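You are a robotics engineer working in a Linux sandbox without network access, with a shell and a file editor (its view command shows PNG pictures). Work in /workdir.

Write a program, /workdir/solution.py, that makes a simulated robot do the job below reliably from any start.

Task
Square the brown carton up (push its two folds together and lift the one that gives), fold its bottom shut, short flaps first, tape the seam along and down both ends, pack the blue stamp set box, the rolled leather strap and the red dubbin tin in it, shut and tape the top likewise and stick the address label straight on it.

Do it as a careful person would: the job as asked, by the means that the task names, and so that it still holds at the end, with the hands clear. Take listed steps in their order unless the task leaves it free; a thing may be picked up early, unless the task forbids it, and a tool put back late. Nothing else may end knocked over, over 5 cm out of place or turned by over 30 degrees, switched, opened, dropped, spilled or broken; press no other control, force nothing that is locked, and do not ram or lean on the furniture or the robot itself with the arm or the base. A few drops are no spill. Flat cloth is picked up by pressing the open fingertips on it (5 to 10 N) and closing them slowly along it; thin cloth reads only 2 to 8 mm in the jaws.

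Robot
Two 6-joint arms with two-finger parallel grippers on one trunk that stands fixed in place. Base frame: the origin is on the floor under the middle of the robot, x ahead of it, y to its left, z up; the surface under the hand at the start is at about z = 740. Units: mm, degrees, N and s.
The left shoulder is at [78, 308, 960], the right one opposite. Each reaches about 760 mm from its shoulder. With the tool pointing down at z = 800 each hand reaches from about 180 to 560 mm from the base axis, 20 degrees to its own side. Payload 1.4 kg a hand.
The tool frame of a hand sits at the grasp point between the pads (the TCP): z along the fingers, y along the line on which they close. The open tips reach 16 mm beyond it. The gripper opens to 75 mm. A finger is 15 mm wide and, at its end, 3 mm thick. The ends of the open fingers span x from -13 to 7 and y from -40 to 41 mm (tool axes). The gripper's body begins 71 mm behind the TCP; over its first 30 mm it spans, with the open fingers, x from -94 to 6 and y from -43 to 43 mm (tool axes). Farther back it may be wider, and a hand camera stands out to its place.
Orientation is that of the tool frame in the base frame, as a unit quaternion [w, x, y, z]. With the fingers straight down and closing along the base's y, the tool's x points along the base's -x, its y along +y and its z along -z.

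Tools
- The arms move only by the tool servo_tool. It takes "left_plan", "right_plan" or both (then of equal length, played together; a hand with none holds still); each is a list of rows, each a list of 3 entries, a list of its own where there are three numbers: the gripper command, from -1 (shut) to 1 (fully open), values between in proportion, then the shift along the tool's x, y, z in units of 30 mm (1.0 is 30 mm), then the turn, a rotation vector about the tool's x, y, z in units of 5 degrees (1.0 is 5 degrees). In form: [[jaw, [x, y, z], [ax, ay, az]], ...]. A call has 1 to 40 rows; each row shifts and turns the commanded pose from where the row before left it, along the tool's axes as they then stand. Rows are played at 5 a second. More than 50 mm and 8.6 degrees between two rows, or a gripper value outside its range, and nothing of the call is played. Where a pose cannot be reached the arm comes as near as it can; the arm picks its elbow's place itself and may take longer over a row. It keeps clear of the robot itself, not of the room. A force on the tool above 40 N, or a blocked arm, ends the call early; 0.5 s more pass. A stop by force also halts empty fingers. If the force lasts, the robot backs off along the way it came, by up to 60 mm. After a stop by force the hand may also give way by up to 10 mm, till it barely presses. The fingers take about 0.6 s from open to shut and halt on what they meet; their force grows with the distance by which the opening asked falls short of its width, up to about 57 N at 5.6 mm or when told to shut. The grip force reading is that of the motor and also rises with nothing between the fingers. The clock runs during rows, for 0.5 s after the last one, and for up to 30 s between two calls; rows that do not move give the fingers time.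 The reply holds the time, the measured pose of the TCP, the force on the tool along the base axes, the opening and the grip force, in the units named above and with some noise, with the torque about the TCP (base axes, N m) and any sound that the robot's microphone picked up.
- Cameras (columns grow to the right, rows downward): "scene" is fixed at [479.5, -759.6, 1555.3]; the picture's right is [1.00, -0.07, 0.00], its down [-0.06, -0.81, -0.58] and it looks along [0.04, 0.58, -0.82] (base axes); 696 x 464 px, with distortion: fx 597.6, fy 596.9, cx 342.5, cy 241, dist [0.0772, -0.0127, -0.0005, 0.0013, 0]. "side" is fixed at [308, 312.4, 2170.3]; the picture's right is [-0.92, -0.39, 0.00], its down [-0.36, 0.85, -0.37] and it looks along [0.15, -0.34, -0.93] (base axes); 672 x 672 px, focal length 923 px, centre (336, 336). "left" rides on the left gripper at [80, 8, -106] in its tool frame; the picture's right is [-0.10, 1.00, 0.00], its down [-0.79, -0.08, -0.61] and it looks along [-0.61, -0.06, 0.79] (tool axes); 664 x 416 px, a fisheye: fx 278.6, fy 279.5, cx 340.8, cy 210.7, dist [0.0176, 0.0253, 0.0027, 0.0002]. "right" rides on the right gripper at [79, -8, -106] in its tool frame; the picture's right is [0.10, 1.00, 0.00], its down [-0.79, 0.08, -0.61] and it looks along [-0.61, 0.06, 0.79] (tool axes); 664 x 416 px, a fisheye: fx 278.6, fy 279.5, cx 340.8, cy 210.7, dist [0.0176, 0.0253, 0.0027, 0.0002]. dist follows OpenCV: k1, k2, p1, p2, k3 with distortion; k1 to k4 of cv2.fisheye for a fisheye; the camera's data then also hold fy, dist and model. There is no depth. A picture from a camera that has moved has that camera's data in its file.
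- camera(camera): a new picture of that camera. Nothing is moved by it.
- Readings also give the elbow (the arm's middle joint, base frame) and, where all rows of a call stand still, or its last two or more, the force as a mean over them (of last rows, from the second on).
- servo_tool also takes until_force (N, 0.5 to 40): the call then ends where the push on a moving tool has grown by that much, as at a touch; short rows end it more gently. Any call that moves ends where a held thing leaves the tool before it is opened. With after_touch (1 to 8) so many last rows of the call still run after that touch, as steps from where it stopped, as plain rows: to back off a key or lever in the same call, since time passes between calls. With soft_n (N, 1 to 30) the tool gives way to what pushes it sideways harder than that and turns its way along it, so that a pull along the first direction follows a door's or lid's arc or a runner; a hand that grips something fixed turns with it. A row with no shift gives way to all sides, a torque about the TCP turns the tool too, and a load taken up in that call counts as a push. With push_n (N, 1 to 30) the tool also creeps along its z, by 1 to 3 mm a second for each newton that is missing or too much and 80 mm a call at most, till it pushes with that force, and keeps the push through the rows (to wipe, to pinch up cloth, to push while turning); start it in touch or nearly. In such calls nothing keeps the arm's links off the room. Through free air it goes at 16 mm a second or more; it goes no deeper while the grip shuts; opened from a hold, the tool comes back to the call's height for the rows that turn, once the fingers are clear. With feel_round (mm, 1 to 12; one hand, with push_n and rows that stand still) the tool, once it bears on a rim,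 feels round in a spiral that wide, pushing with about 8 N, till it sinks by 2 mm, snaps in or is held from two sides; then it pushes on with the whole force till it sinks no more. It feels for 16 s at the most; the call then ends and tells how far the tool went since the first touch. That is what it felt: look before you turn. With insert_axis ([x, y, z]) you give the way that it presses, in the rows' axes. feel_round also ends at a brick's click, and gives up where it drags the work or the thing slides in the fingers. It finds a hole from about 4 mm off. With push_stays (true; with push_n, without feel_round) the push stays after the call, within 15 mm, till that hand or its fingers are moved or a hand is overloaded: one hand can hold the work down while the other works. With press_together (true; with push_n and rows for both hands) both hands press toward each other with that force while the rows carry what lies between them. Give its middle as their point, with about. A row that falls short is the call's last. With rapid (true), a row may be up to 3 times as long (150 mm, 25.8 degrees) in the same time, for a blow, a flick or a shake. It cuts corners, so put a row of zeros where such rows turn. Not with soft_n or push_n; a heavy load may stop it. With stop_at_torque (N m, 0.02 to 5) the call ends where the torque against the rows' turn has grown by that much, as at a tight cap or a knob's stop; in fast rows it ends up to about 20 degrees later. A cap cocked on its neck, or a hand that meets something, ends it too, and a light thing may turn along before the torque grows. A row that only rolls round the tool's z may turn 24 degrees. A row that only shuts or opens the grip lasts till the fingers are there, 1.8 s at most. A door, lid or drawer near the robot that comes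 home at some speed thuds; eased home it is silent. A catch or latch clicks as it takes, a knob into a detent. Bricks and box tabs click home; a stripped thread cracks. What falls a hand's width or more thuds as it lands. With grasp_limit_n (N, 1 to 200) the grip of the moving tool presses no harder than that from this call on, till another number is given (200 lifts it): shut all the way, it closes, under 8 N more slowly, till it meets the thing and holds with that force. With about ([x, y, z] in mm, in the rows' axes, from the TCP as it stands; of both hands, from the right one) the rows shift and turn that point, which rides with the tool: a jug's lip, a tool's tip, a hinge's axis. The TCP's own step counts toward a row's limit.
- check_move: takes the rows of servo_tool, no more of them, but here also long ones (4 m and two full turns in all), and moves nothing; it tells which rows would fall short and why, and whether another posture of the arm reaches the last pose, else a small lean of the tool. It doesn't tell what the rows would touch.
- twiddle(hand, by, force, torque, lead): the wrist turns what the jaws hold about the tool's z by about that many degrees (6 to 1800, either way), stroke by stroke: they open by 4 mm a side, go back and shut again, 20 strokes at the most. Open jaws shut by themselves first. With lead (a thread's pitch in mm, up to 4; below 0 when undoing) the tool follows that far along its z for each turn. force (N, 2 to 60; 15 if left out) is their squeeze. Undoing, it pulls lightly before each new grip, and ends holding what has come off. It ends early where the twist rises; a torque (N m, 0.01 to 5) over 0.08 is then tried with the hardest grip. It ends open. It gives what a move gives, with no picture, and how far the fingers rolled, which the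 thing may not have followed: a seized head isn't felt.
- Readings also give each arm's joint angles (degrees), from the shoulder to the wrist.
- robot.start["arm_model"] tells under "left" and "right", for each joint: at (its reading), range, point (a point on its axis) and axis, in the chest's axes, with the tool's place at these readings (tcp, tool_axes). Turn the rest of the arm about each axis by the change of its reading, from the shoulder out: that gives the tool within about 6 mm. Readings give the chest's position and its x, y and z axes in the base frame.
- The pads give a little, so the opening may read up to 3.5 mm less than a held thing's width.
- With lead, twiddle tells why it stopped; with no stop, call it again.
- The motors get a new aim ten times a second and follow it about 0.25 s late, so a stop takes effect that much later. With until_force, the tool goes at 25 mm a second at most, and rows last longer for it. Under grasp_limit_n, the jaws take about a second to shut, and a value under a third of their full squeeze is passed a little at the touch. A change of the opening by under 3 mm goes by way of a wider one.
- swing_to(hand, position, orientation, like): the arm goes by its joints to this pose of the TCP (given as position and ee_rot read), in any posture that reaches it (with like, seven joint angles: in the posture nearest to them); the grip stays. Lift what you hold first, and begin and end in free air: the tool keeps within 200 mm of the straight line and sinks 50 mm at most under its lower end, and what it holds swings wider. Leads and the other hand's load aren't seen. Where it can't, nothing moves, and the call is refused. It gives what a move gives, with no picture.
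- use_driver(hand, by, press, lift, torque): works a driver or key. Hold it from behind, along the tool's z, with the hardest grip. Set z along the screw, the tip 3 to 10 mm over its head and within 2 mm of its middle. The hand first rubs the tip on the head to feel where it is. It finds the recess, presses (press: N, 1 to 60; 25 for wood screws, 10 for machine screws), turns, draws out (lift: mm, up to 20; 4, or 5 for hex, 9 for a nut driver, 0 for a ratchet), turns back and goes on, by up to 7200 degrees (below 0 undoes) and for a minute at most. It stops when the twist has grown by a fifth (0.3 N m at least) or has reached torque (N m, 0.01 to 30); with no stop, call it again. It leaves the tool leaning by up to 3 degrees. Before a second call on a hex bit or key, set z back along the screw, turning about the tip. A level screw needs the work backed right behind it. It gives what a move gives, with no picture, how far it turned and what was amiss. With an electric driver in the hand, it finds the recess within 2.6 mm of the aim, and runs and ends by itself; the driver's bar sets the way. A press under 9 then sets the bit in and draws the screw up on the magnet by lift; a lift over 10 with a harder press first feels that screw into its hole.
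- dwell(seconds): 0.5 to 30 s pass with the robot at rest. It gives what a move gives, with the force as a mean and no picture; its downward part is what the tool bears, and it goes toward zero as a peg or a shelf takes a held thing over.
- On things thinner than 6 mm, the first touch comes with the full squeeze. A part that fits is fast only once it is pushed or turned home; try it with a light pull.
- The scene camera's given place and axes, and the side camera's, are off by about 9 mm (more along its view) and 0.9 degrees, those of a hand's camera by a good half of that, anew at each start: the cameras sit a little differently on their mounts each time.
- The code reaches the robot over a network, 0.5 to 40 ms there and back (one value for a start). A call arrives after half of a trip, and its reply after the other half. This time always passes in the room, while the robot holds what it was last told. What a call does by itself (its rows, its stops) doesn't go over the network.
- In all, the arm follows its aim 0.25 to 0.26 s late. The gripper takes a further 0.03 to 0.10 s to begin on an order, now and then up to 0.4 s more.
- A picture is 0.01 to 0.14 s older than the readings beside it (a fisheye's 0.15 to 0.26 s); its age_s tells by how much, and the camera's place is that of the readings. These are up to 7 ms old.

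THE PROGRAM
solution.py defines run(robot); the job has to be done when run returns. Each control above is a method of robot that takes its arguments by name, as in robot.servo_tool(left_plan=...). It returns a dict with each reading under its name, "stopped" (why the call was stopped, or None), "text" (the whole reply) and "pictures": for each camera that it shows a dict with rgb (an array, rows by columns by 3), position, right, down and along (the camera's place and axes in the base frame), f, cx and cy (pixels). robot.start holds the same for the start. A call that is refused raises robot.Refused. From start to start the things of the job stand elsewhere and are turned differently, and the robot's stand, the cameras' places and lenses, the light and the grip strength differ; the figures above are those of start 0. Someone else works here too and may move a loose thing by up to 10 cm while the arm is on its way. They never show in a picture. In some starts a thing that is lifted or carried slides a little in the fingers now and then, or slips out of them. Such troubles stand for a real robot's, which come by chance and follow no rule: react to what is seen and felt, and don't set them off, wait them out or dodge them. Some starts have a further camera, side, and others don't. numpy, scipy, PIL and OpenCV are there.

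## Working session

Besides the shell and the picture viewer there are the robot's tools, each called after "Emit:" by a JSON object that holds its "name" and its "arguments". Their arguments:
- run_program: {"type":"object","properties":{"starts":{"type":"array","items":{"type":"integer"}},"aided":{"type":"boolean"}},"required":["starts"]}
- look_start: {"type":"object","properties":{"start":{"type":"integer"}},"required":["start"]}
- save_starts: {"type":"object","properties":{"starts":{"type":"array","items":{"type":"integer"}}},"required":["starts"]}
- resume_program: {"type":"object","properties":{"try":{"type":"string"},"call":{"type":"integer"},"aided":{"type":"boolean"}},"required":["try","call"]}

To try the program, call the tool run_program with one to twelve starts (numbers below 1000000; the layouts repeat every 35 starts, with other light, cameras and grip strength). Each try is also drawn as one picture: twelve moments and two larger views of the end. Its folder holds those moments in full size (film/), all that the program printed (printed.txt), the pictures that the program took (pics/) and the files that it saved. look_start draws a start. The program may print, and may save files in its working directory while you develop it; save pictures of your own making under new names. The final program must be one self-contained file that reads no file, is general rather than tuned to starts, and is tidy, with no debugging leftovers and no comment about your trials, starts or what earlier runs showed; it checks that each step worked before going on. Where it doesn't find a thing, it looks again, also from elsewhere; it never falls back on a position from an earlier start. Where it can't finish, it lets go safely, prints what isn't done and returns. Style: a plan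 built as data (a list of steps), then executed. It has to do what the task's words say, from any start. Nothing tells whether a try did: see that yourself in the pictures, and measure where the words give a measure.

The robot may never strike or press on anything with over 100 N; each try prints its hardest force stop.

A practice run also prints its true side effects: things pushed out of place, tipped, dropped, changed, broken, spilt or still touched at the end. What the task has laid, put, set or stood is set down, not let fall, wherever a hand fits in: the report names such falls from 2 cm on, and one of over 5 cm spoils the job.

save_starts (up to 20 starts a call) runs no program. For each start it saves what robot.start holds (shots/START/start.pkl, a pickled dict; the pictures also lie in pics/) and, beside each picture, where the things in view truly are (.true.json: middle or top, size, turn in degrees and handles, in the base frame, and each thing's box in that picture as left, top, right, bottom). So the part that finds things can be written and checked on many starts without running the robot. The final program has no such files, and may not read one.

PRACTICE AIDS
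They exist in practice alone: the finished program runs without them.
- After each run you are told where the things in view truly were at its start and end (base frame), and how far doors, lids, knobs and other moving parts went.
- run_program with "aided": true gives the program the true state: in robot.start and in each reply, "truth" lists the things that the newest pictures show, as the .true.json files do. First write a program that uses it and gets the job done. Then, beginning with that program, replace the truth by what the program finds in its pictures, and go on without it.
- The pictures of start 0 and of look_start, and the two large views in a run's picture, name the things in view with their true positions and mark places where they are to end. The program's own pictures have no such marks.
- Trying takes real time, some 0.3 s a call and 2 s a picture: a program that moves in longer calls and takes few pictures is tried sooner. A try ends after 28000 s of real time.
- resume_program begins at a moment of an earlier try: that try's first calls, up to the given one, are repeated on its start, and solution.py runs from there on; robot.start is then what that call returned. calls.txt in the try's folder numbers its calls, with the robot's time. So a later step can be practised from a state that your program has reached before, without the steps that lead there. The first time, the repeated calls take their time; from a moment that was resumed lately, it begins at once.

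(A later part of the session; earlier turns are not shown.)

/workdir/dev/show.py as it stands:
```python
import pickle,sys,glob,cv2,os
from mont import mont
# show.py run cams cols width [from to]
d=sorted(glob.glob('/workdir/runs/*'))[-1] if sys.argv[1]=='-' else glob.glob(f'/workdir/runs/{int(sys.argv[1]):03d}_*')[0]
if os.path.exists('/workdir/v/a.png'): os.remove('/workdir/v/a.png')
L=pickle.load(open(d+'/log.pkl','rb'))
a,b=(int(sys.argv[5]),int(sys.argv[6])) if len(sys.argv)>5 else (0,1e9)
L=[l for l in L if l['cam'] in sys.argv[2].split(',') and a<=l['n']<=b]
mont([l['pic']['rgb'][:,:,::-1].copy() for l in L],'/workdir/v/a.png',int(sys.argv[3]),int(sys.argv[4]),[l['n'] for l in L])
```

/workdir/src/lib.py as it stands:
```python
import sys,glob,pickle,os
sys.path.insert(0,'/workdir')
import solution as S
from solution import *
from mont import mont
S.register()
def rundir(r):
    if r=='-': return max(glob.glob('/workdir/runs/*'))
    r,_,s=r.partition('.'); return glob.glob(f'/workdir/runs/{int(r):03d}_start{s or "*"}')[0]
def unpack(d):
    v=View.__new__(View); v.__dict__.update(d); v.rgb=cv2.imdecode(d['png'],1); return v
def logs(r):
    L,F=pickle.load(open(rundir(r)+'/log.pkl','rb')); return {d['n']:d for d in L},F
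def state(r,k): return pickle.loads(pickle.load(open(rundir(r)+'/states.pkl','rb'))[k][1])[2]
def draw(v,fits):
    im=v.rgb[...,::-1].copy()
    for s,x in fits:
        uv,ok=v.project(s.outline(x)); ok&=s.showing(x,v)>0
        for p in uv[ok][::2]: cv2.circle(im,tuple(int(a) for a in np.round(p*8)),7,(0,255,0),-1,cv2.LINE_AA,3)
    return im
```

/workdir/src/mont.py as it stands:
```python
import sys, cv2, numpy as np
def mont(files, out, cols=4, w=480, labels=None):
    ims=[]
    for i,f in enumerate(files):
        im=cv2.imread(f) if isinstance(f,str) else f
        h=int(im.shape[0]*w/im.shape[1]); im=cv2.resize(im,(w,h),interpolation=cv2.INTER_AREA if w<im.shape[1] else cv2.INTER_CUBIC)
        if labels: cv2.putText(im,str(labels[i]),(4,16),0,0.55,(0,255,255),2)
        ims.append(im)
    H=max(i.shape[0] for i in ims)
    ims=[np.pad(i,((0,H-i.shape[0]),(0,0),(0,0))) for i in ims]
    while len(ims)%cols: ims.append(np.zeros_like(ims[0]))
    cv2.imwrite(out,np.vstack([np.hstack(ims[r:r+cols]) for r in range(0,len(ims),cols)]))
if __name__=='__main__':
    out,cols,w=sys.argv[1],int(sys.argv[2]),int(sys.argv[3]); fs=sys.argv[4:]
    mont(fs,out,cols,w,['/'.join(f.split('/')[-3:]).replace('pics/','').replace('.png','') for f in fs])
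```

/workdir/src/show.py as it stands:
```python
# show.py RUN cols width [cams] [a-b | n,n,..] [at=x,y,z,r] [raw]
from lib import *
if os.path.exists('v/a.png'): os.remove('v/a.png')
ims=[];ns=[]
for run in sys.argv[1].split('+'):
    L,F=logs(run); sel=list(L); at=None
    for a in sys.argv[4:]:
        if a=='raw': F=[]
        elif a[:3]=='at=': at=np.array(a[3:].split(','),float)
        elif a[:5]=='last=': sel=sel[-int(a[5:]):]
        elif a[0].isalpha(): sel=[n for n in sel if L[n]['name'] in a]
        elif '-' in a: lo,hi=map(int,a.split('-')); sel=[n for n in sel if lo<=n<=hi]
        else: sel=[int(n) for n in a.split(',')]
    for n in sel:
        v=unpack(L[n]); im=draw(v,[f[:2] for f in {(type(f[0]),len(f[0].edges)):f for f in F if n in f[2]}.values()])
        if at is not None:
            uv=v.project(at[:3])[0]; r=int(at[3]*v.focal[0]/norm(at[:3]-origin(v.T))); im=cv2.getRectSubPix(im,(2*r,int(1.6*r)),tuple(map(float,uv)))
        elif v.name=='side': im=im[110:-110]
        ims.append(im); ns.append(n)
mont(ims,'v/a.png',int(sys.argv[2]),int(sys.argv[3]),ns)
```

```bash
cd /workdir && cat src/e_see.py; sed -n 1,175p runs/072_start8/out.txt | cut -c1-170
```

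```text
from d_cal import *
# ------------------------------------------------------------------------------------------------- perception
# A thing is found by moving its model until its edges lie on edges, and its marks on their colours, in all views.

ALONG = np.linspace(0.08, 0.92, 6)[:, None]


def study(view):
    """Adds to a view where no arm hides the scene, where each colour is, and its edges, coarse and fine."""
    logs = np.log(blur(view.rgb.astype(np.float32), 0.7) + 6)
    warm, yellow = blur(logs[..., 0] - logs[..., 1], 0.8), blur(logs[..., 1] - logs[..., 2], 0.8)
    light = logs[..., 1] - np.percentile(logs[..., 1], 85)
    grey = np.abs(warm) + np.abs(yellow) < 0.22
    near = np.zeros(warm.shape, np.uint8)
    for ball in view.arms:
        way = ball[:3] - origin(view.T)
        if norm(way) > ball[3] + 35 and unit(way) @ view.T[:3, 2] > 0.3:
            radius = np.arcsin((ball[3] + 14) / norm(way)) * view.focal[0] * 1.1
            cv2.circle(near, [int(u) for u in view.project(ball[:3])[0]], int(radius), 1, -1)
    hidden = (near > 0) & ((np.abs(yellow) < 0.2) & (np.abs(warm) < 0.35) | (light < -1.7)) | (view.rgb.max(-1) < 14)
    view.open = 1 - cv2.dilate(hidden.astype(np.float32), np.ones((5, 5)))
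    colours = {'red': (warm > 0.4) & (warm - 2.2 * yellow > 0.2), 'blue': warm + yellow < -0.45,
               'leather': (warm > 0.42) & (warm - yellow > 0.12) & (warm - 2.2 * yellow < 0.05),
               'white': grey & (light > -0.15), 'dark': grey & (light < -0.35),
               'tan': (warm > 0.05) & (yellow > 0.2) & (warm - yellow < 0.12)}
    texture = blur(np.abs(blur(warm + yellow, 1.5) - blur(warm + yellow, 4)), 4)
    colours['card'] = colours['tan'] & (texture < 0.0085)
    view.colours = {name: (where.astype(np.float32) - 0.4) * view.open for name, where in colours.items()}
    view.tint, view.edges = np.exp(2.2 * logs[..., 0]) - np.exp(2.2 * logs[..., 2]), []  # gloss leaves this tint as it is
    for sigma in (3.0, 0.9):
        smooth = blur(logs * view.open[..., None], sigma) / (blur(view.open, sigma)[..., None] + 1e-4)
        slope = np.stack(np.gradient(smooth, axis=(1, 0)), -1) * view.open[..., None, None]
        usual = np.moveaxis(slope[view.colours['tan'] > 0][::5], -1, 1).reshape(-1, 3)
        whiten = np.eye(3)
        for _ in range(4 if len(usual) > 100 else 0):
            size = norm(usual @ whiten.T)
            whiten = np.linalg.inv(np.linalg.cholesky(np.cov(usual[size <= np.percentile(size, 85)].T) + 1e-9 * np.eye(3)))
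        slope = (whiten.astype(np.float32) @ slope).reshape(warm.shape + (6,))
        slope /= (blur(norm(slope), 3 * sigma) + 3)[..., None]
        view.edges.append([np.ascontiguousarray(slope[..., k::2]) for k in (0, 1)])
    return view


def strokes(*corners, length=45):
    """A line through the corners, cut into strokes of a few points each."""
    found = []
    for a, b in zip(np.array(corners[:-1], float), np.array(corners[1:], float)):
        stops = np.linspace(a, b, max(round(norm(b - a) / length), 1) + 1)
        found += [p + ALONG * (q - p) for p, q in zip(stops, stops[1:])]
    return np.array(found)


def rim(half_x, half_y, z, x=0, y=0):
    return strokes(*vec(x + half_x * np.array([1, 1, -1, -1, 1]), y + half_y * np.array([1, -1, -1, 1, 1]), z))


def circle(radius, z, x=0, y=0, count=8):
    angles = np.arange(count) * 360 / count
    return vec(x + radius * cos(angles), y + radius * sin(angles), z)


def ring(*where):
    return circle(*where, count=48).reshape(8, 6, 3)


def patch(xs, ys, z):
    return vec(*every(xs, ys), z)


class Shape:
    """A rigid thing, placed by (x, y, yaw).

    Marks are (colour, weight, points), bounds are pairs of corners, and it can be grasped every so many degrees of turn.
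    """

    def __init__(self, edges, marks, *bounds, level=0, turns=180):
        self.edges, self.marks, self.bounds, self.level, self.turns = np.concatenate(edges), marks, bounds, level, turns
        self.owners = np.zeros(len(self.edges), int)

    def frame(self, x):
        return spot(x[..., 0], x[..., 1], self.level, x[..., 2])

    def parts(self, x):
        return self.frame(x)[..., None, :, :]

    def blocks(self, x):
        return [block(self.frame(x), *corners) for corners in zip(self.bounds[::2], self.bounds[1::2])]

    def showing(self, x, view):
        return np.ones(self.edges.shape[:2])

    def outline(self, x):
        T = self.parts(x)[..., self.owners, :, :]
        return self.edges @ np.swapaxes(T[..., :3, :3], -1, -2) + origin(T)[..., None, :]

    def edge_fit(self, outline, view, scale, showing):
        """How strong an edge the view shows along each stroke."""
        uv, seen = view.project(outline)
        way = unit(uv[..., -1, :] - uv[..., 0, :])
        pixels = uv.astype(np.float32).reshape(len(uv), -1, 2)
        gx, gy = (np.einsum('nes,nesc->nec', seen * showing, cv2.remap(g, pixels, None, cv2.INTER_LINEAR).reshape(seen.shape + (3,)))
                  for g in view.edges[scale])
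        return (norm(gx * way[..., 1:] - gy * way[..., :1]) / len(ALONG)) ** 1.5

    def colour_fit(self, x, view):
        T = self.frame(x)
        return sum(weight * np.multiply(*view.sample(view.colours[colour], apply(T, points))).mean(-1)
                   for colour, weight, points in self.marks)

    def fit(self, views, guess, reach, tries=400):
        """The best place within reach of the guess, found by breeding the best of many random ones."""
        random, guess, reach = np.random.default_rng(1), np.array(guess, float), np.array(reach, float)
        pool = np.r_[[guess], guess + random.uniform(-1, 1, (tries, len(guess))) * reach]
        for scale, keep, widest, rounds in ((0, 30, 1.0, 4), (0, 10, 0.5, 3), (1, 8, 0.3, 4), (1, 4, 0.1, 4)):
            showing = [self.showing(pool[0], view) for view in views]

            def score(x):
                outline = self.outline(x)
                edges = sum(self.edge_fit(outline[:, s.any(1)], v, scale, s[s.any(1)]).sum(-1) for v, s in zip(views, showing))
                colour = sum(self.colour_fit(x, v) for v in views) if self.marks or tries > 400 else 0
                return edges + colour - (((x - guess) / (reach + 1e-9)) ** 2).sum(-1)
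            scores = score(pool)
            for _ in range(rounds):
                best = np.argsort(-scores)[:keep]
                size = widest * 0.04 ** random.random((120, 1)) * (random.random((120, len(guess))) < 0.5)
                young = pool[random.choice(best, 120)] + random.normal(size=size.shape) * size * reach
                young = np.clip(young, guess - reach, guess + reach)
                pool, scores = np.r_[pool[best], young], np.r_[scores[best], score(young)]
            pool = pool[np.argsort(-scores)[:40]]
        return pool[0]

    def evidence(self, x, views):
        """The share of the visible strokes that lie on edges, and how much of the colours' full score is reached."""
        hits = count = colour = full = 1e-6
        outline = self.outline(x[None])
        for view in views:
            showing = self.showing(x, view)
            plain = (np.multiply(*view.sample(view.open, outline[0])) * showing).mean(-1) > 0.8
            hits += (self.edge_fit(outline, view, 1, showing)[0] > 0.6)[plain].sum()
            count += plain.sum()
            colour += np.sum(self.colour_fit(x[None], view))
            for _, weight, points in self.marks:
                full += max(0.6 * weight, -0.4 * weight) * np.multiply(*view.sample(view.open, apply(self.frame(x[None]), points))).mean()
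        return hits / (count + 1), colour / (full + 2)


def brick(colour, half_width, height, level):
    marks = [(colour, 40, patch(np.array([-1, 1]) * (half_width - 6), (-49, -35, 35, 49), height))]
    return Shape([rim(half_width, 55, height)], marks, (-half_width, -55, 0), (half_width, 55, height), level=level)


def drum(colour, radius, height, level):
    marks = [(colour, 30, circle(radius - 8, height)), (colour, -30, circle(radius + 11, height))]
    return Shape([ring(radius, height)], marks, (-radius, -radius, 0), (radius, radius, height), level=level, turns=15)


def wheel(colour, radius, height, level):
    rims = [ring(radius, side * height / 2, radius)[..., ::-1] for side in (1, -1)]
    marks = [(colour, 30, circle(radius - 8, 0, radius)[:, ::-1]), (colour, -30, circle(radius + 22, radius))]
    return Shape(rims, marks, (-height / 2, -radius, 0), (height / 2, radius, 2 * radius), level=level)


TRAY = TABLE + 4
SHAPES = {
    'flat carton': Shape([rim(137, 206, 751, 0, -84)] + [strokes((52 * k, y, 753), (137 * k, y, 753)) for k in (1, -1) for y in (-44, -50)],
                         [('card', 60, patch((-110, -20, 20, 110), np.linspace(-265, 95, 6), 751))], (-137, -290, TABLE), (137, 122, 754)),
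    'tape gun': Shape([ring(37.5, 23.5, 37, 11), ring(54, 24, 37, 11), rim(65, 10.5, 14, -88, -16.5)],
                      [('red', 30, circle(27, 26, 37, 11)), ('red', 40, patch(np.linspace(-140, -35, 6), (-22, -11), 10)),
                       ('red', -20, circle(46, 26, 37, 11))], (-154, -28, -29), (-20, -5, 18), (-10, -38, -29), (85, 60, 29),
                      (85, -62, -29), (154, 0, 29), level=769),
    'stamp set box': brick('blue', 25, 36, TRAY),
    'dubbin tin': drum('red', 25, 40, TRAY),
    'leather strap': drum('leather', 25.5, 32, TRAY),
    'tray': Shape([rim(89, 84, 753)], [('tan', -40, patch((-75, 0, 75), (-70, 0, 70), 748)), ('dark', 20, rim(80, 75, 748)[:, 2])],
                  (-90, -85, TABLE), (90, 85, 753)),
    'label': Shape([rim(57, 38, 815)], [('white', 40, patch((-20, 15, 50), (-30, 0, 30), 815)),
                                        ('dark', 40, np.r_[patch((-15, 20, 50), (-48, 48), 815), patch(68, (-25, 25), 815)])],
                   (-38, -62, TABLE), (86, 62, 817), (-60, -40, 811), (-36, 40, 817)),
}
STUCK_LABEL = Shape([rim(57, 38, 0)], [('white', 40, patch((-50, -15, 15, 50), (-33, 33), 0))], level=TABLE + 107)
# Other ways in which a thing may come to lie.
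GUISES = {'stamp set box': [brick('blue', 25, 36, TABLE), brick('blue', 18, 50, TABLE + 1)],
          'dubbin tin': [drum('red', 25, 40, TABLE), wheel('red', 25, 40, TABLE + 1)],
          'leather strap': [drum('leather', 25.5, 32, TABLE), wheel('leather', 25.5, 32, TABLE + 1)]}


LONG, WIDE, FLAP = 122.0, 87.0, 86.0  # half the carton's length and width between the walls' middles, a flap's depth
FAR, LEFT, NEAR, RIGHT = range(4)
HINGES = np.array([51.0, 47, 51, 47])  # from the walls' middle to the far, left, near and right flaps' hinges
TOP = 53.0


class Carton(Shape):
    """The opened carton, placed by (x, y, yaw, shear, and how far its far, left, near and right upper flaps are folded).

    Its frame lies amid the walls with y along the seam. It stands with one end up, or lies with its axis along x.
    Its other end, the lower or farther one, has straight flaps or is shut.
    """

    def __init__(self, lying, shut):
        self.lying, self.shut, self.marks = lying, shut, ()
        self.level = TABLE + (WIDE + 2 if lying else 53 if shut else 137)
        self.halves = np.r_[vec(2, [LONG, WIDE] * 2, HINGES), vec(2, [LONG - 1, WIDE - 3] * 4, FLAP / 2)]
        rims = [rim(half[1] + 1, half[2], 2)[..., [2, 0, 1]] for half in self.halves]
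        self.edges = np.concatenate(rims)
        self.owners = np.repeat(np.arange(12), [len(r) for r in rims])

    def parts(self, x):
        shear = x[..., 3:4]
        across = vec(cos(shear), -sin(shear), 0)
        middles = (WIDE - 2) * across * [[1], [0], [-1], [0]] + (LONG - 2) * Y * [[0], [1], [0], [-1]]
        frame = self.frame(x)[..., None, :, :]
        if self.lying:
            frame = frame @ shift(z=(WIDE - 2) * (cos(shear) - 1)) @ turn(Y, -90)
        walls = frame @ pose(middles) @ turn(Z, np.array([0, 90, 180, 270]) + heading(across) * [0, 1, 0, 1]) @ shift(2)
        upper = walls @ shift(z=HINGES) @ turn(Y, -x[..., 4:]) @ shift(z=FLAP / 2)
        lower = walls @ turn(X, 180) @ shift(z=HINGES) @ turn(Y, -90 * self.shut) @ shift(z=FLAP / 2)
        return np.concatenate([walls, upper, lower], -3)

    def blocks(self, x):
        return list(zip(self.parts(x), self.halves))

    def colour_fit(self, x, view):
        """How well the panels cover plain card. Shadows mislead it, so it only guides a wide search."""
        T = self.parts(x)
        points = vec(0, *every((-0.7, 0, 0.7), (-0.45, 0.45))) * self.halves[:, None] @ np.swapaxes(T[..., :3, :3], -1, -2)
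        return 80 * np.multiply(*view.sample(view.colours['card'], (points + origin(T)[..., None, :]).reshape(len(x), -1, 3))).mean(-1)

    def showing(self, x, view):
        """Which points no other panel hides. Straight creases and the edges within a shut end hardly show."""
        points, frames = self.outline(x).reshape(-1, 3), inv(self.parts(x))
        local, eye = apply(frames, points), apply(frames, origin(view.T))[:, None]
        t = local[..., :1] / (local[..., :1] - eye[..., :1] + 1e-9)
        through = (np.abs(local + t * (eye - local))[..., 1:] < self.halves[:, None, 1:] + 2).all(-1)
        behind = through & (t[..., 0] > 0) & (t[..., 0] < 1) & (np.abs(local[..., 0]) > 3)
        level = np.abs(np.diff(self.edges[:, :2, 2]))[:, 0] < 1e-6
        is_wall, outward = self.owners < 4, self.edges[:, 0, 2] > 0
        upper = np.where(is_wall, outward, self.owners < 8)
        fold = np.where(upper, x[4 + self.owners % 4], 90 * self.shut)
        crease = level & (is_wall & (fold < 25) | ~is_wall & ~outward)
        within = np.where(upper, min(x[4::2]) > 75, self.shut) & ~is_wall & ((self.owners % 2 == 1) | level & outward)
        return ~behind.any(0).reshape(self.edges.shape[:2]) * ~(crease | within)[:, None] * 1.0


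OPENED, BOTTOM_UP, ON_ITS_SIDE, UPRIGHT = Carton(True, False), Carton(False, False), Carton(True, True), Carton(False, True)
  see 48 flat carton 476,-89,1 ev 70,69 
  see 48 tape gun 551,-471,-4 ev 91,97 
  see 48 label 631,173,-3 ev 97,97 
  see 48 tray 430,152,-2 ev 72,73 
  see 48 stamp set box 475,150,-1 ev 86,97 
  see 48 dubbin tin 386,110,0 ev 88,84 
  see 48 leather strap 388,197,0 ev 98,96 
DONE 0 find the things call 49 t=48
  see 56 flat carton 475,-90,1 ev 64,66 
    57 push_fold l e-3,2,-1,0,1,1 F0,0,1 w0/44 r e-1,1,0,0,0,1 F0,0,1 w17/0
    59 push_fold l e1,-1,1,0,0,0 F-1,1,0 w0/44 r e1,0,0,0,-1,0 F-1,-1,4 w17/0
    61 STOP stopped in row 4 (right hand): the force on the tool passed its limit at 40 N (the readings are from after the stop); the commanded pose is now the measured o
    61 go l e0,0,0,0,0,0 F0,2,2 w0/44 r e0,0,0,0,0,0 F1,-2,3 w17/0
Could not square the carton up: the move was stopped: stopped in row 4 (right hand): the force on the tool passed its limit at 40 N (the readings are from after the stop)
    63 withdraw r e1,2,-2,0,0,0 F-1,0,-2 w17/0
    66 withdraw l e0,-1,-1,0,0,0 F0,0,-1 w0/44
  see 74 carton 476,-175,0,88,0,-1,-2,0 ev 71  | 476,-88,742 y-89 t0
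  see 81 carton 476,-177,0,88,-1,-2,-3,2 ev 63  | 476,-88,742 y-89 t0
    82 push_fold l e-1,0,-1,0,1,0 F0,0,0 w0/44 r e-4,2,1,0,0,0 F0,0,2 w18/0
    84 push_fold l e-1,0,-1,0,1,0 F-2,0,0 w0/44 r e1,0,0,0,0,-1 F-3,0,6 w18/0
    86 go l e-2,-1,-1,0,0,-1 F-4,3,4 w0/44 r e2,-7,0,-2,0,0 F-1,-9,11 w18/2
    87 go l e-3,-2,-2,0,0,0 F-4,17,8 w0/43 r e0,0,-1,-1,0,0 F0,-23,4 w16/0
    88 go l e-2,1,-2,1,0,0 F-3,21,12 w0/43 r e-2,1,-2,-1,1,1 F1,-23,0 w16/0
    89 go l e-1,2,-1,0,0,0 F-3,11,10 w0/43 r e-1,1,1,0,0,1 F1,-8,-1 w17/0
    90 go l e-1,2,-1,0,0,0 F-2,10,10 w0/43 r e4,2,2,1,-1,1 F0,-10,4 w17/0
    91 go l e0,2,-1,0,0,0 F-3,8,7 w0/43 r e4,3,4,1,-1,0 F0,-5,4 w17/0
    92 STOP stopped in row 11 (left hand): the force on the tool passed its limit at 40 N (the readings are from after the stop); the commanded pose is now the measured o
    92 go l e0,0,0,0,0,0 F-2,2,-1 w0/43 r e0,0,0,0,0,0 F2,-2,2 w18/0
Could not square the carton up: the move was stopped: stopped in row 11 (left hand): the force on the tool passed its limit at 40 N (the readings are from after the stop)
    94 withdraw r e1,2,0,1,0,0 F-3,-1,-2 w18/0
    97 withdraw l e0,1,0,0,0,0 F0,0,-1 w0/44
  see 105 carton 479,-200,9,85,-4,4,3,2 ev 20 NO | 476,-136,742 y-80 t0 lw=17
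  see 105 carton 488,-218,9,73,0,-1,-5,4 ev 78  | 476,-136,742 y-80 t0 lw=17
  see 112 carton 489,-220,9,73,0,-1,-5,5 ev 72  | 476,-136,742 y-80 t0 lw=17
    113 push_fold l e-6,1,0,0,1,0 F0,0,1 w0/44 r e-5,7,-4,1,1,-1 F-3,1,-2 w0/44
    115 push_fold l e1,-2,2,-1,0,0 F-2,1,1 w0/45 r e1,0,0,0,0,-1 F0,0,0 w0/44
    117 go l e-2,3,-2,0,0,0 F-5,10,11 w0/45 r e-1,4,-1,0,0,1 F4,-6,2 w0/44
    118 go l e-2,2,-2,1,0,0 F-6,20,14 w0/44 r e-1,7,6,0,1,1 F3,-22,8 w0/44
    119 go l e-2,2,-2,1,0,0 F-6,22,13 w0/44 r e-1,6,5,0,1,1 F4,-23,8 w0/44
    120 go l e-2,4,-1,0,0,0 F-1,8,11 w0/44 r e-2,5,4,1,0,1 F0,-8,3 w0/44
    121 go l e-1,4,-1,0,0,0 F-1,8,11 w0/44 r e-3,7,3,1,0,0 F5,-6,5 w0/44
    122 go l e-2,4,-2,1,0,0 F-2,10,12 w0/45 r e-2,7,2,2,0,0 F4,-3,3 w0/45
    123 go l e-1,-2,1,-1,0,-1 F2,-1,-2 w0/45 r e-4,12,-5,4,1,0 F2,0,2 w0/44
    124 lean_over r e-2,12,-6,3,0,0 F0,1,5 w0/44
    125 lean_over l e3,-1,0,0,-1,-1 F0,-1,-1 w0/44
    126 lean_over r e-5,9,-3,2,2,-1 F-1,-4,6 w0/44
    128 lean_over r e-1,7,-2,2,0,0 F3,1,-1 w0/45
    129 lean_over r e-3,2,-2,1,1,0 F-1,0,-2 w0/44
  see 136 carton 450,-194,20,-1,0,-2,3,-4 ev 71  | 451,-192,742 y-69 t0
DONE 1 square the carton up call 137 t=202
  see 142 tape gun 553,-471,-3 ev 88,98 
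    143 take_gun r e-4,8,-3,1,0,-1 F0,0,2 w60/0
    146 take_gun r e0,0,-1,0,0,0 F0,-1,1 w22/58
    147 take_gun r e-1,0,-1,-1,0,0 F2,-1,-6 w22/58
    150 lay_gun r e0,1,-2,0,0,1 F0,0,-2 w22/58
    151 lay_gun r e0,3,-3,0,0,1 F-3,2,0 w60/0
    152 lay_gun r e-6,5,-4,1,0,0 F0,0,-2 w60/0
DONE 2 lay the tape gun ready call 153 t=225
  see 160 carton 450,-195,20,-1,0,-1,0,0 ev 78  | 451,-192,742 y-69 t0
  see 167 carton 449,-195,21,-1,-1,1,-4,0 ev 73  | 451,-192,742 y-69 t0
    170 carry_car l e-1,1,2,0,0,-1 F0,2,2 w75/0 r e-1,5,-4,1,0,-1 F3,-2,-1 w75/0
    172 carry_car l e-1,3,0,1,0,1 F-2,3,2 w75/0 r e1,-1,0,-1,-1,0 F2,-4,0 w75/0
    173 carry_car l e1,1,0,1,-1,1 F-7,14,0 w75/0 r e3,-1,0,-2,-1,0 F4,-12,-1 w74/0
    174 carry_car l e1,2,-1,0,-1,0 F-6,16,-1 w75/0 r e-2,4,-5,0,-2,1 F2,-16,0 w74/0
    175 carry_car l e-8,4,-1,1,2,-1 F-8,15,3 w75/0 r e-2,6,3,2,-1,0 F4,-13,7 w74/0
    176 carry_car l e-4,2,-1,0,1,-1 F2,-2,-1 w75/0 r e-3,4,-3,1,-1,0 F-4,2,-1 w75/0
    177 carry_car l e-1,0,0,0,0,-1 F3,-3,-1 w75/0 r e-3,4,-3,1,-1,0 F-3,2,2 w75/0
  see 184 carton 467,-242,28,1,0,4,3,0 ev 17 60  | 393,-279,876 y-61 t90
DONE 3 stand the carton bottom up call 185 t=278
  see 192 carton 467,-243,29,1,0,2,3,0 ev 67  | 393,-279,876 y-61 t90
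  see 199 carton 468,-243,28,0,0,1,3,0 ev 69  | 393,-279,876 y-61 t90
    200 press l e-2,-1,-1,0,-1,-1 F-3,2,-1 w75/0 r e-1,1,-4,1,0,0 F3,-2,1 w0/44
    202 press l e0,1,2,0,0,1 F-3,3,0 w75/0 r e1,2,1,1,-1,0 F4,-2,1 w0/44
    203 press l e0,2,1,0,1,0 F-4,6,1 w75/1 r e2,0,0,0,-1,0 F5,-6,2 w0/44
    205 press l e0,0,0,-1,0,0 F-5,6,4 w75/0 r e-1,1,-1,0,0,0 F2,-5,2 w0/45
    206 press l e0,1,0,-1,0,1 F-2,4,6 w75/0 r e-1,0,-2,0,0,0 F2,-4,3 w0/45
    208 press l e-2,1,-2,0,1,0 F-1,3,5 w75/0 r e-3,3,-3,1,1,0 F-1,1,5 w0/44
    210 press l e-1,0,-3,0,1,0 F-2,2,4 w75/0 r e-1,2,0,0,1,0 F-3,2,3 w0/45
    212 press l e-2,0,-1,1,-1,-1 F-2,0,4 w10/0
    213 fold_shut l e-5,-4,4,-2,1,-1 F-2,3,10 w10/2
    214 fold_shut r e2,0,-1,0,-1,0 F0,0,-2 w0/45
    216 press r e-2,4,-2,2,1,-1 F0,-2,2 w0/44 l e-4,-3,5,-2,0,-1 F0,0,8 w10/2
    217 press r e2,1,-1,1,-1,-1 F-6,-4,1 w0/44 l e-2,-1,6,-1,-1,0 F3,4,6 w10/0
    218 press r e2,3,-1,1,0,-1 F-6,-3,2 w0/44 l e-3,-1,5,-1,-1,0 F5,3,6 w10/0
    219 press r e2,4,-1,1,0,-1 F-4,-2,5 w0/44 l e-3,-2,5,-1,-1,0 F3,2,5 w10/0
    220 press r e1,4,-2,1,0,-1 F-1,-2,5 w0/45 l e-2,-2,5,-1,-1,-1 F1,0,8 w10/0
    221 press r e0,4,1,2,0,-1 F0,-5,20 w0/45 l e-1,-2,5,-1,-1,-1 F-1,3,6 w10/0
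    222 fold_shut l e0,2,3,1,-1,0 F0,0,-1 w36/0
    223 fold_shut l e1,3,2,1,-1,0 F1,-1,-1 w36/0
  see 228 carton 482,-245,35,0,21,90,90,90 ev 56  | 411,-287,876 y-54 t90 babf=21 batf=3 lw=87
    230 press l e-1,0,1,-1,0,0 F-2,2,0 w75/0
    231 press l e-1,1,1,0,0,-1 F1,5,3 w75/0
    232 press l e-2,1,0,0,0,-1 F4,2,6 w75/0
    233 press l e-9,4,-9,1,2,-1 F-1,1,6 w75/0
    234 press l e-4,0,-1,-1,0,-1 F0,1,13 w75/0
    235 fold_shut r e0,0,0,1,0,-2 F0,0,-1 w0/44 l e-2,0,-1,0,0,0 F0,0,15 w75/0
DONE 4 fold the bottom shut call 236 t=354
  see 241 carton 481,-244,36,2,89,92,87,94 ev 75  | 409,-288,876 y-54 t90 lw=87
  see 246 tape gun 404,-564,42 ev 91,97 
    247 take_gun r e-5,9,-7,1,0,-1 F0,0,1 w60/0
    250 take_gun r e0,0,-1,0,0,0 F-1,1,1 w22/58
    251 take_gun r e-5,4,-3,0,1,0 F0,0,-5 w22/58
  held 254 [0.8 0.6 0.1 0.  0.  0. ]
    255 press r e-1,1,-5,1,0,0 F4,-3,-3 w22/58
    259 press r e-1,0,-6,1,1,0 F6,-7,-3 w22/58
    260 press r e-3,2,-8,1,1,0 F4,-6,-6 w22/58
    261 press r e-4,2,-8,1,1,0 F5,-5,-2 w22/58
    262 press r e-3,1,-5,1,1,0 F-2,0,-5 w22/58
    263 press r e-3,2,-5,1,0,0 F4,-3,-3 w22/58
    264 press r e1,-7,-5,-1,-1,-1 F3,-2,0 w22/58
    265 press r e4,-14,-13,-3,-1,-3 F5,-4,-2 w22/58
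    266 press r e17,-35,3,-11,-7,-6 F7,-10,0 w22/58
    267 tape_seam l e-2,2,-2,0,0,0 F-3,2,1 w0/44
    268 tape_seam l e-8,2,-1,-1,3,0 F0,3,20 w0/44
    269 press r e-2,-4,-9,-3,1,-1 F1,-1,3 w22/58
    270 press r e-2,0,-7,-1,2,0 F4,-2,3 w22/58
    271 heard snap
    271 press r e0,0,1,0,0,-1 F0,0,0 w22/58
    272 press r e3,1,7,1,-1,-1 F0,0,-2 w22/58
    273 press r e4,2,18,1,-3,-1 F-1,0,2 w22/58
    276 press r e2,-2,4,0,0,0 F5,0,1 w22/58
    277 press r e4,-1,15,-1,-3,0 F1,-1,6 w22/59
    280 press r e0,-2,3,0,0,-1 F6,-2,4 w22/58
    281 press r e2,1,13,-1,-3,-1 F4,0,9 w22/58
Could not tape the bottom: the roller is caught on the edge.
    285 withdraw r e1,10,16,4,-1,1 F4,4,1 w22/58
    289 lay_gun r e7,7,5,2,-3,-1 F-1,-1,0 w22/58
    290 lay_gun r e3,2,-2,1,-2,-1 F0,-1,0 w60/0
    291 lay_gun r e-1,5,-2,1,-1,-1 F0,0,-1 w60/0
    294 withdraw l e-2,0,-1,0,0,0 F1,1,-1 w0/43
  see 302 carton 472,-259,28,1,55,89,49,87 ev 6 NO | 329,-135,876 y-71 t90 babf=53 fbf=13 lbf=87 lw=87
  see 302 carton 412,-114,19,2,54,87,51,84 ev 50  | 329,-135,876 y-71 t90 babf=53 fbf=13 lbf=87 lw=87
    305 hold_flap l e-1,-1,1,-1,1,0 F0,0,2 w75/0
    306 hold_flap l e6,3,1,0,-2,0 F0,0,15 w75/0
  see 311 carton 412,-112,19,0,89,90,89,90 ev 52  | 329,-136,876 y-71 t90 fbf=13 lw=88
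  see 316 tape gun 417,-559,41 ev 86,97 
    317 take_gun r e-3,9,-7,2,0,-1 F-1,2,0 w60/0
    320 take_gun r e-2,0,0,0,0,0 F-1,2,1 w22/59
    321 take_gun r e-5,2,-3,0,1,0 F1,-1,-5 w22/58
  held 324 [ 0.9 -0.4  0.9  0.   1.4  0. ]
    325 press r e0,-1,4,0,-1,0 F2,-2,-4 w22/58
    328 press r e0,2,-2,1,1,0 F3,-6,-4 w22/58
    329 press r e-3,3,-3,1,1,0 F3,-5,-5 w22/58
    330 press r e-4,4,-5,1,1,0 F2,-5,-6 w22/58
    331 press r e-2,4,0,2,1,1 F0,-1,-6 w22/58
    332 press r e-1,0,3,1,0,0 F1,0,-6 w22/58
    333 press r e0,-5,-1,-1,0,-1 F2,-1,-2 w22/58
    334 press r e-3,-14,-13,-4,2,-2 F3,-4,-2 w22/58
    335 press r e-14,-33,-38,-11,7,-4 F0,-8,-6 w22/58
Could not tape the bottom: the tape has not taken.
    337 withdraw r e2,0,6,3,-1,-2 F-2,0,-6 w22/58
    340 lay_gun r e3,0,0,0,0,-1 F0,0,-4 w22/58
    341 lay_gun r e4,3,-1,1,-1,-1 F0,1,1 w60/0
    342 lay_gun r e0,5,-3,2,-1,-1 F0,0,-1 w60/0
    345 withdraw l e0,1,2,-1,0,0 F0,0,-2 w75/0
  see 353 carton 388,-136,9,8,54,86,52,88 ev 7 NO | 287,-48,872 y-91 t89 babf=51 fbf=13 lbf=86 lw=88
  see 353 carton 375,-56,-2,0,55,86,52,89 ev 47  | 287,-48,872 y-91 t89 babf=51 fbf=13 lbf=86 lw=88
    357 shove_car r e1,4,7,2,0,-1 F-2,-8,6 w75/0
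    358 shove_car r e-2,4,2,1,0,0 F2,0,0 w75/0
  see 365 carton 376,-31,-1,8,51,87,54,94 ev 30 NO | 289,-48,872 y-90 t89 babf=49 fbf=13 lbf=86 ltf=2
  see 365 carton 376,-55,-1,3,52,87,55,87 ev 53  | 289,-48,872 y-90 t89 babf=49 fbf=13 lbf=86 ltf=2
    368 hold_flap l e-1,-3,0,-1,1,0 F-1,1,2 w75/0
    369 hold_flap l e10,-3,0,-1,-3,0 F-1,0,14 w75/0
  see 374 carton 375,-54,-1,2,90,90,90,89 ev 56  | 288,-48,872 y-90 t89 fbf=13 ltf=2 lw=88
Could not tape the bottom: the carton has slid out of reach.
    376 withdraw r e2,5,5,2,0,-1 F0,-1,-2 w75/0
    379 withdraw l e1,2,-1,0,0,0 F0,1,-2 w75/0
  see 387 carton 375,-54,0,2,54,87,52,88 ev 47  | 288,-49,872 y-90 t89 babf=51 fbf=13 lbf=86 lw=88
    391 shove_car r e1,2,6,1,0,-1 F-2,-9,6 w75/0
    392 shove_car r e0,4,4,1,0,0 F-3,0,-1 w75/0
  see 399 carton 363,-29,0,14,52,86,55,91 ev 13 NO | 273,-64,872 y-94 t88 babf=48 fbf=13 lbf=85 lw=88
  see 399 carton 359,-75,-4,4,51,86,50,91 ev 48  | 273,-64,872 y-94 t88 babf=48 fbf=13 lbf=85 lw=88
    402 hold_flap l e0,1,1,-1,0,0 F1,0,1 w75/0
    403 hold_flap l e-2,12,-15,3,2,2 F1,0,6 w75/1
  see 408 carton 334,-66,-12,-8,85,90,89,87 ev 33 NO | 224,-63,869 y-91 t88 babf=50 fbf=13 lbf=110 ltf=7 rbf=86
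```

```bash
cd /workdir && python3 src/show.py 72.8 4 400 scene,right 238-311 && python3 - <<'E'
import sys; sys.path.insert(0,'src')
from lib import *
L,F=logs('72.8')
for v in L:
    if v['n'] in (302,311):
        print(v['n'],{k[13:]:t.get('now') for k,t in v['truth'].items() if 'now' in t})
E
cat src/tp.py
```

```text
import sys,re,glob
for d in sorted(glob.glob(f'/workdir/runs/{int(sys.argv[1]):03d}_start*')):
    L=open(d+'/out.txt').read().split('\n'); print(d[-8:])
    for i,l in enumerate(L):
        if 'spy tape' in l:
            j=max(k for k in range(i) if '  held' in L[k] and 'STOP' not in L[k]); P=[x for x in L[j:i] if ' press r' in x]; H={x.split()[0]:x for x in L[j:i] if 'heard' in x}
            a,b=map(int,sys.argv[2].split(':'))
            print(P[0].split()[0],l.split()[-1].replace(',',''),' | '.join(' '.join(x.split()[3:5])+('*' if x.split()[0] in H else '') for x in P[a:b]))Traceback (most recent call last):
  File "<stdin>", line 5, in <module>
TypeError: 'int' object is not subscriptable
```

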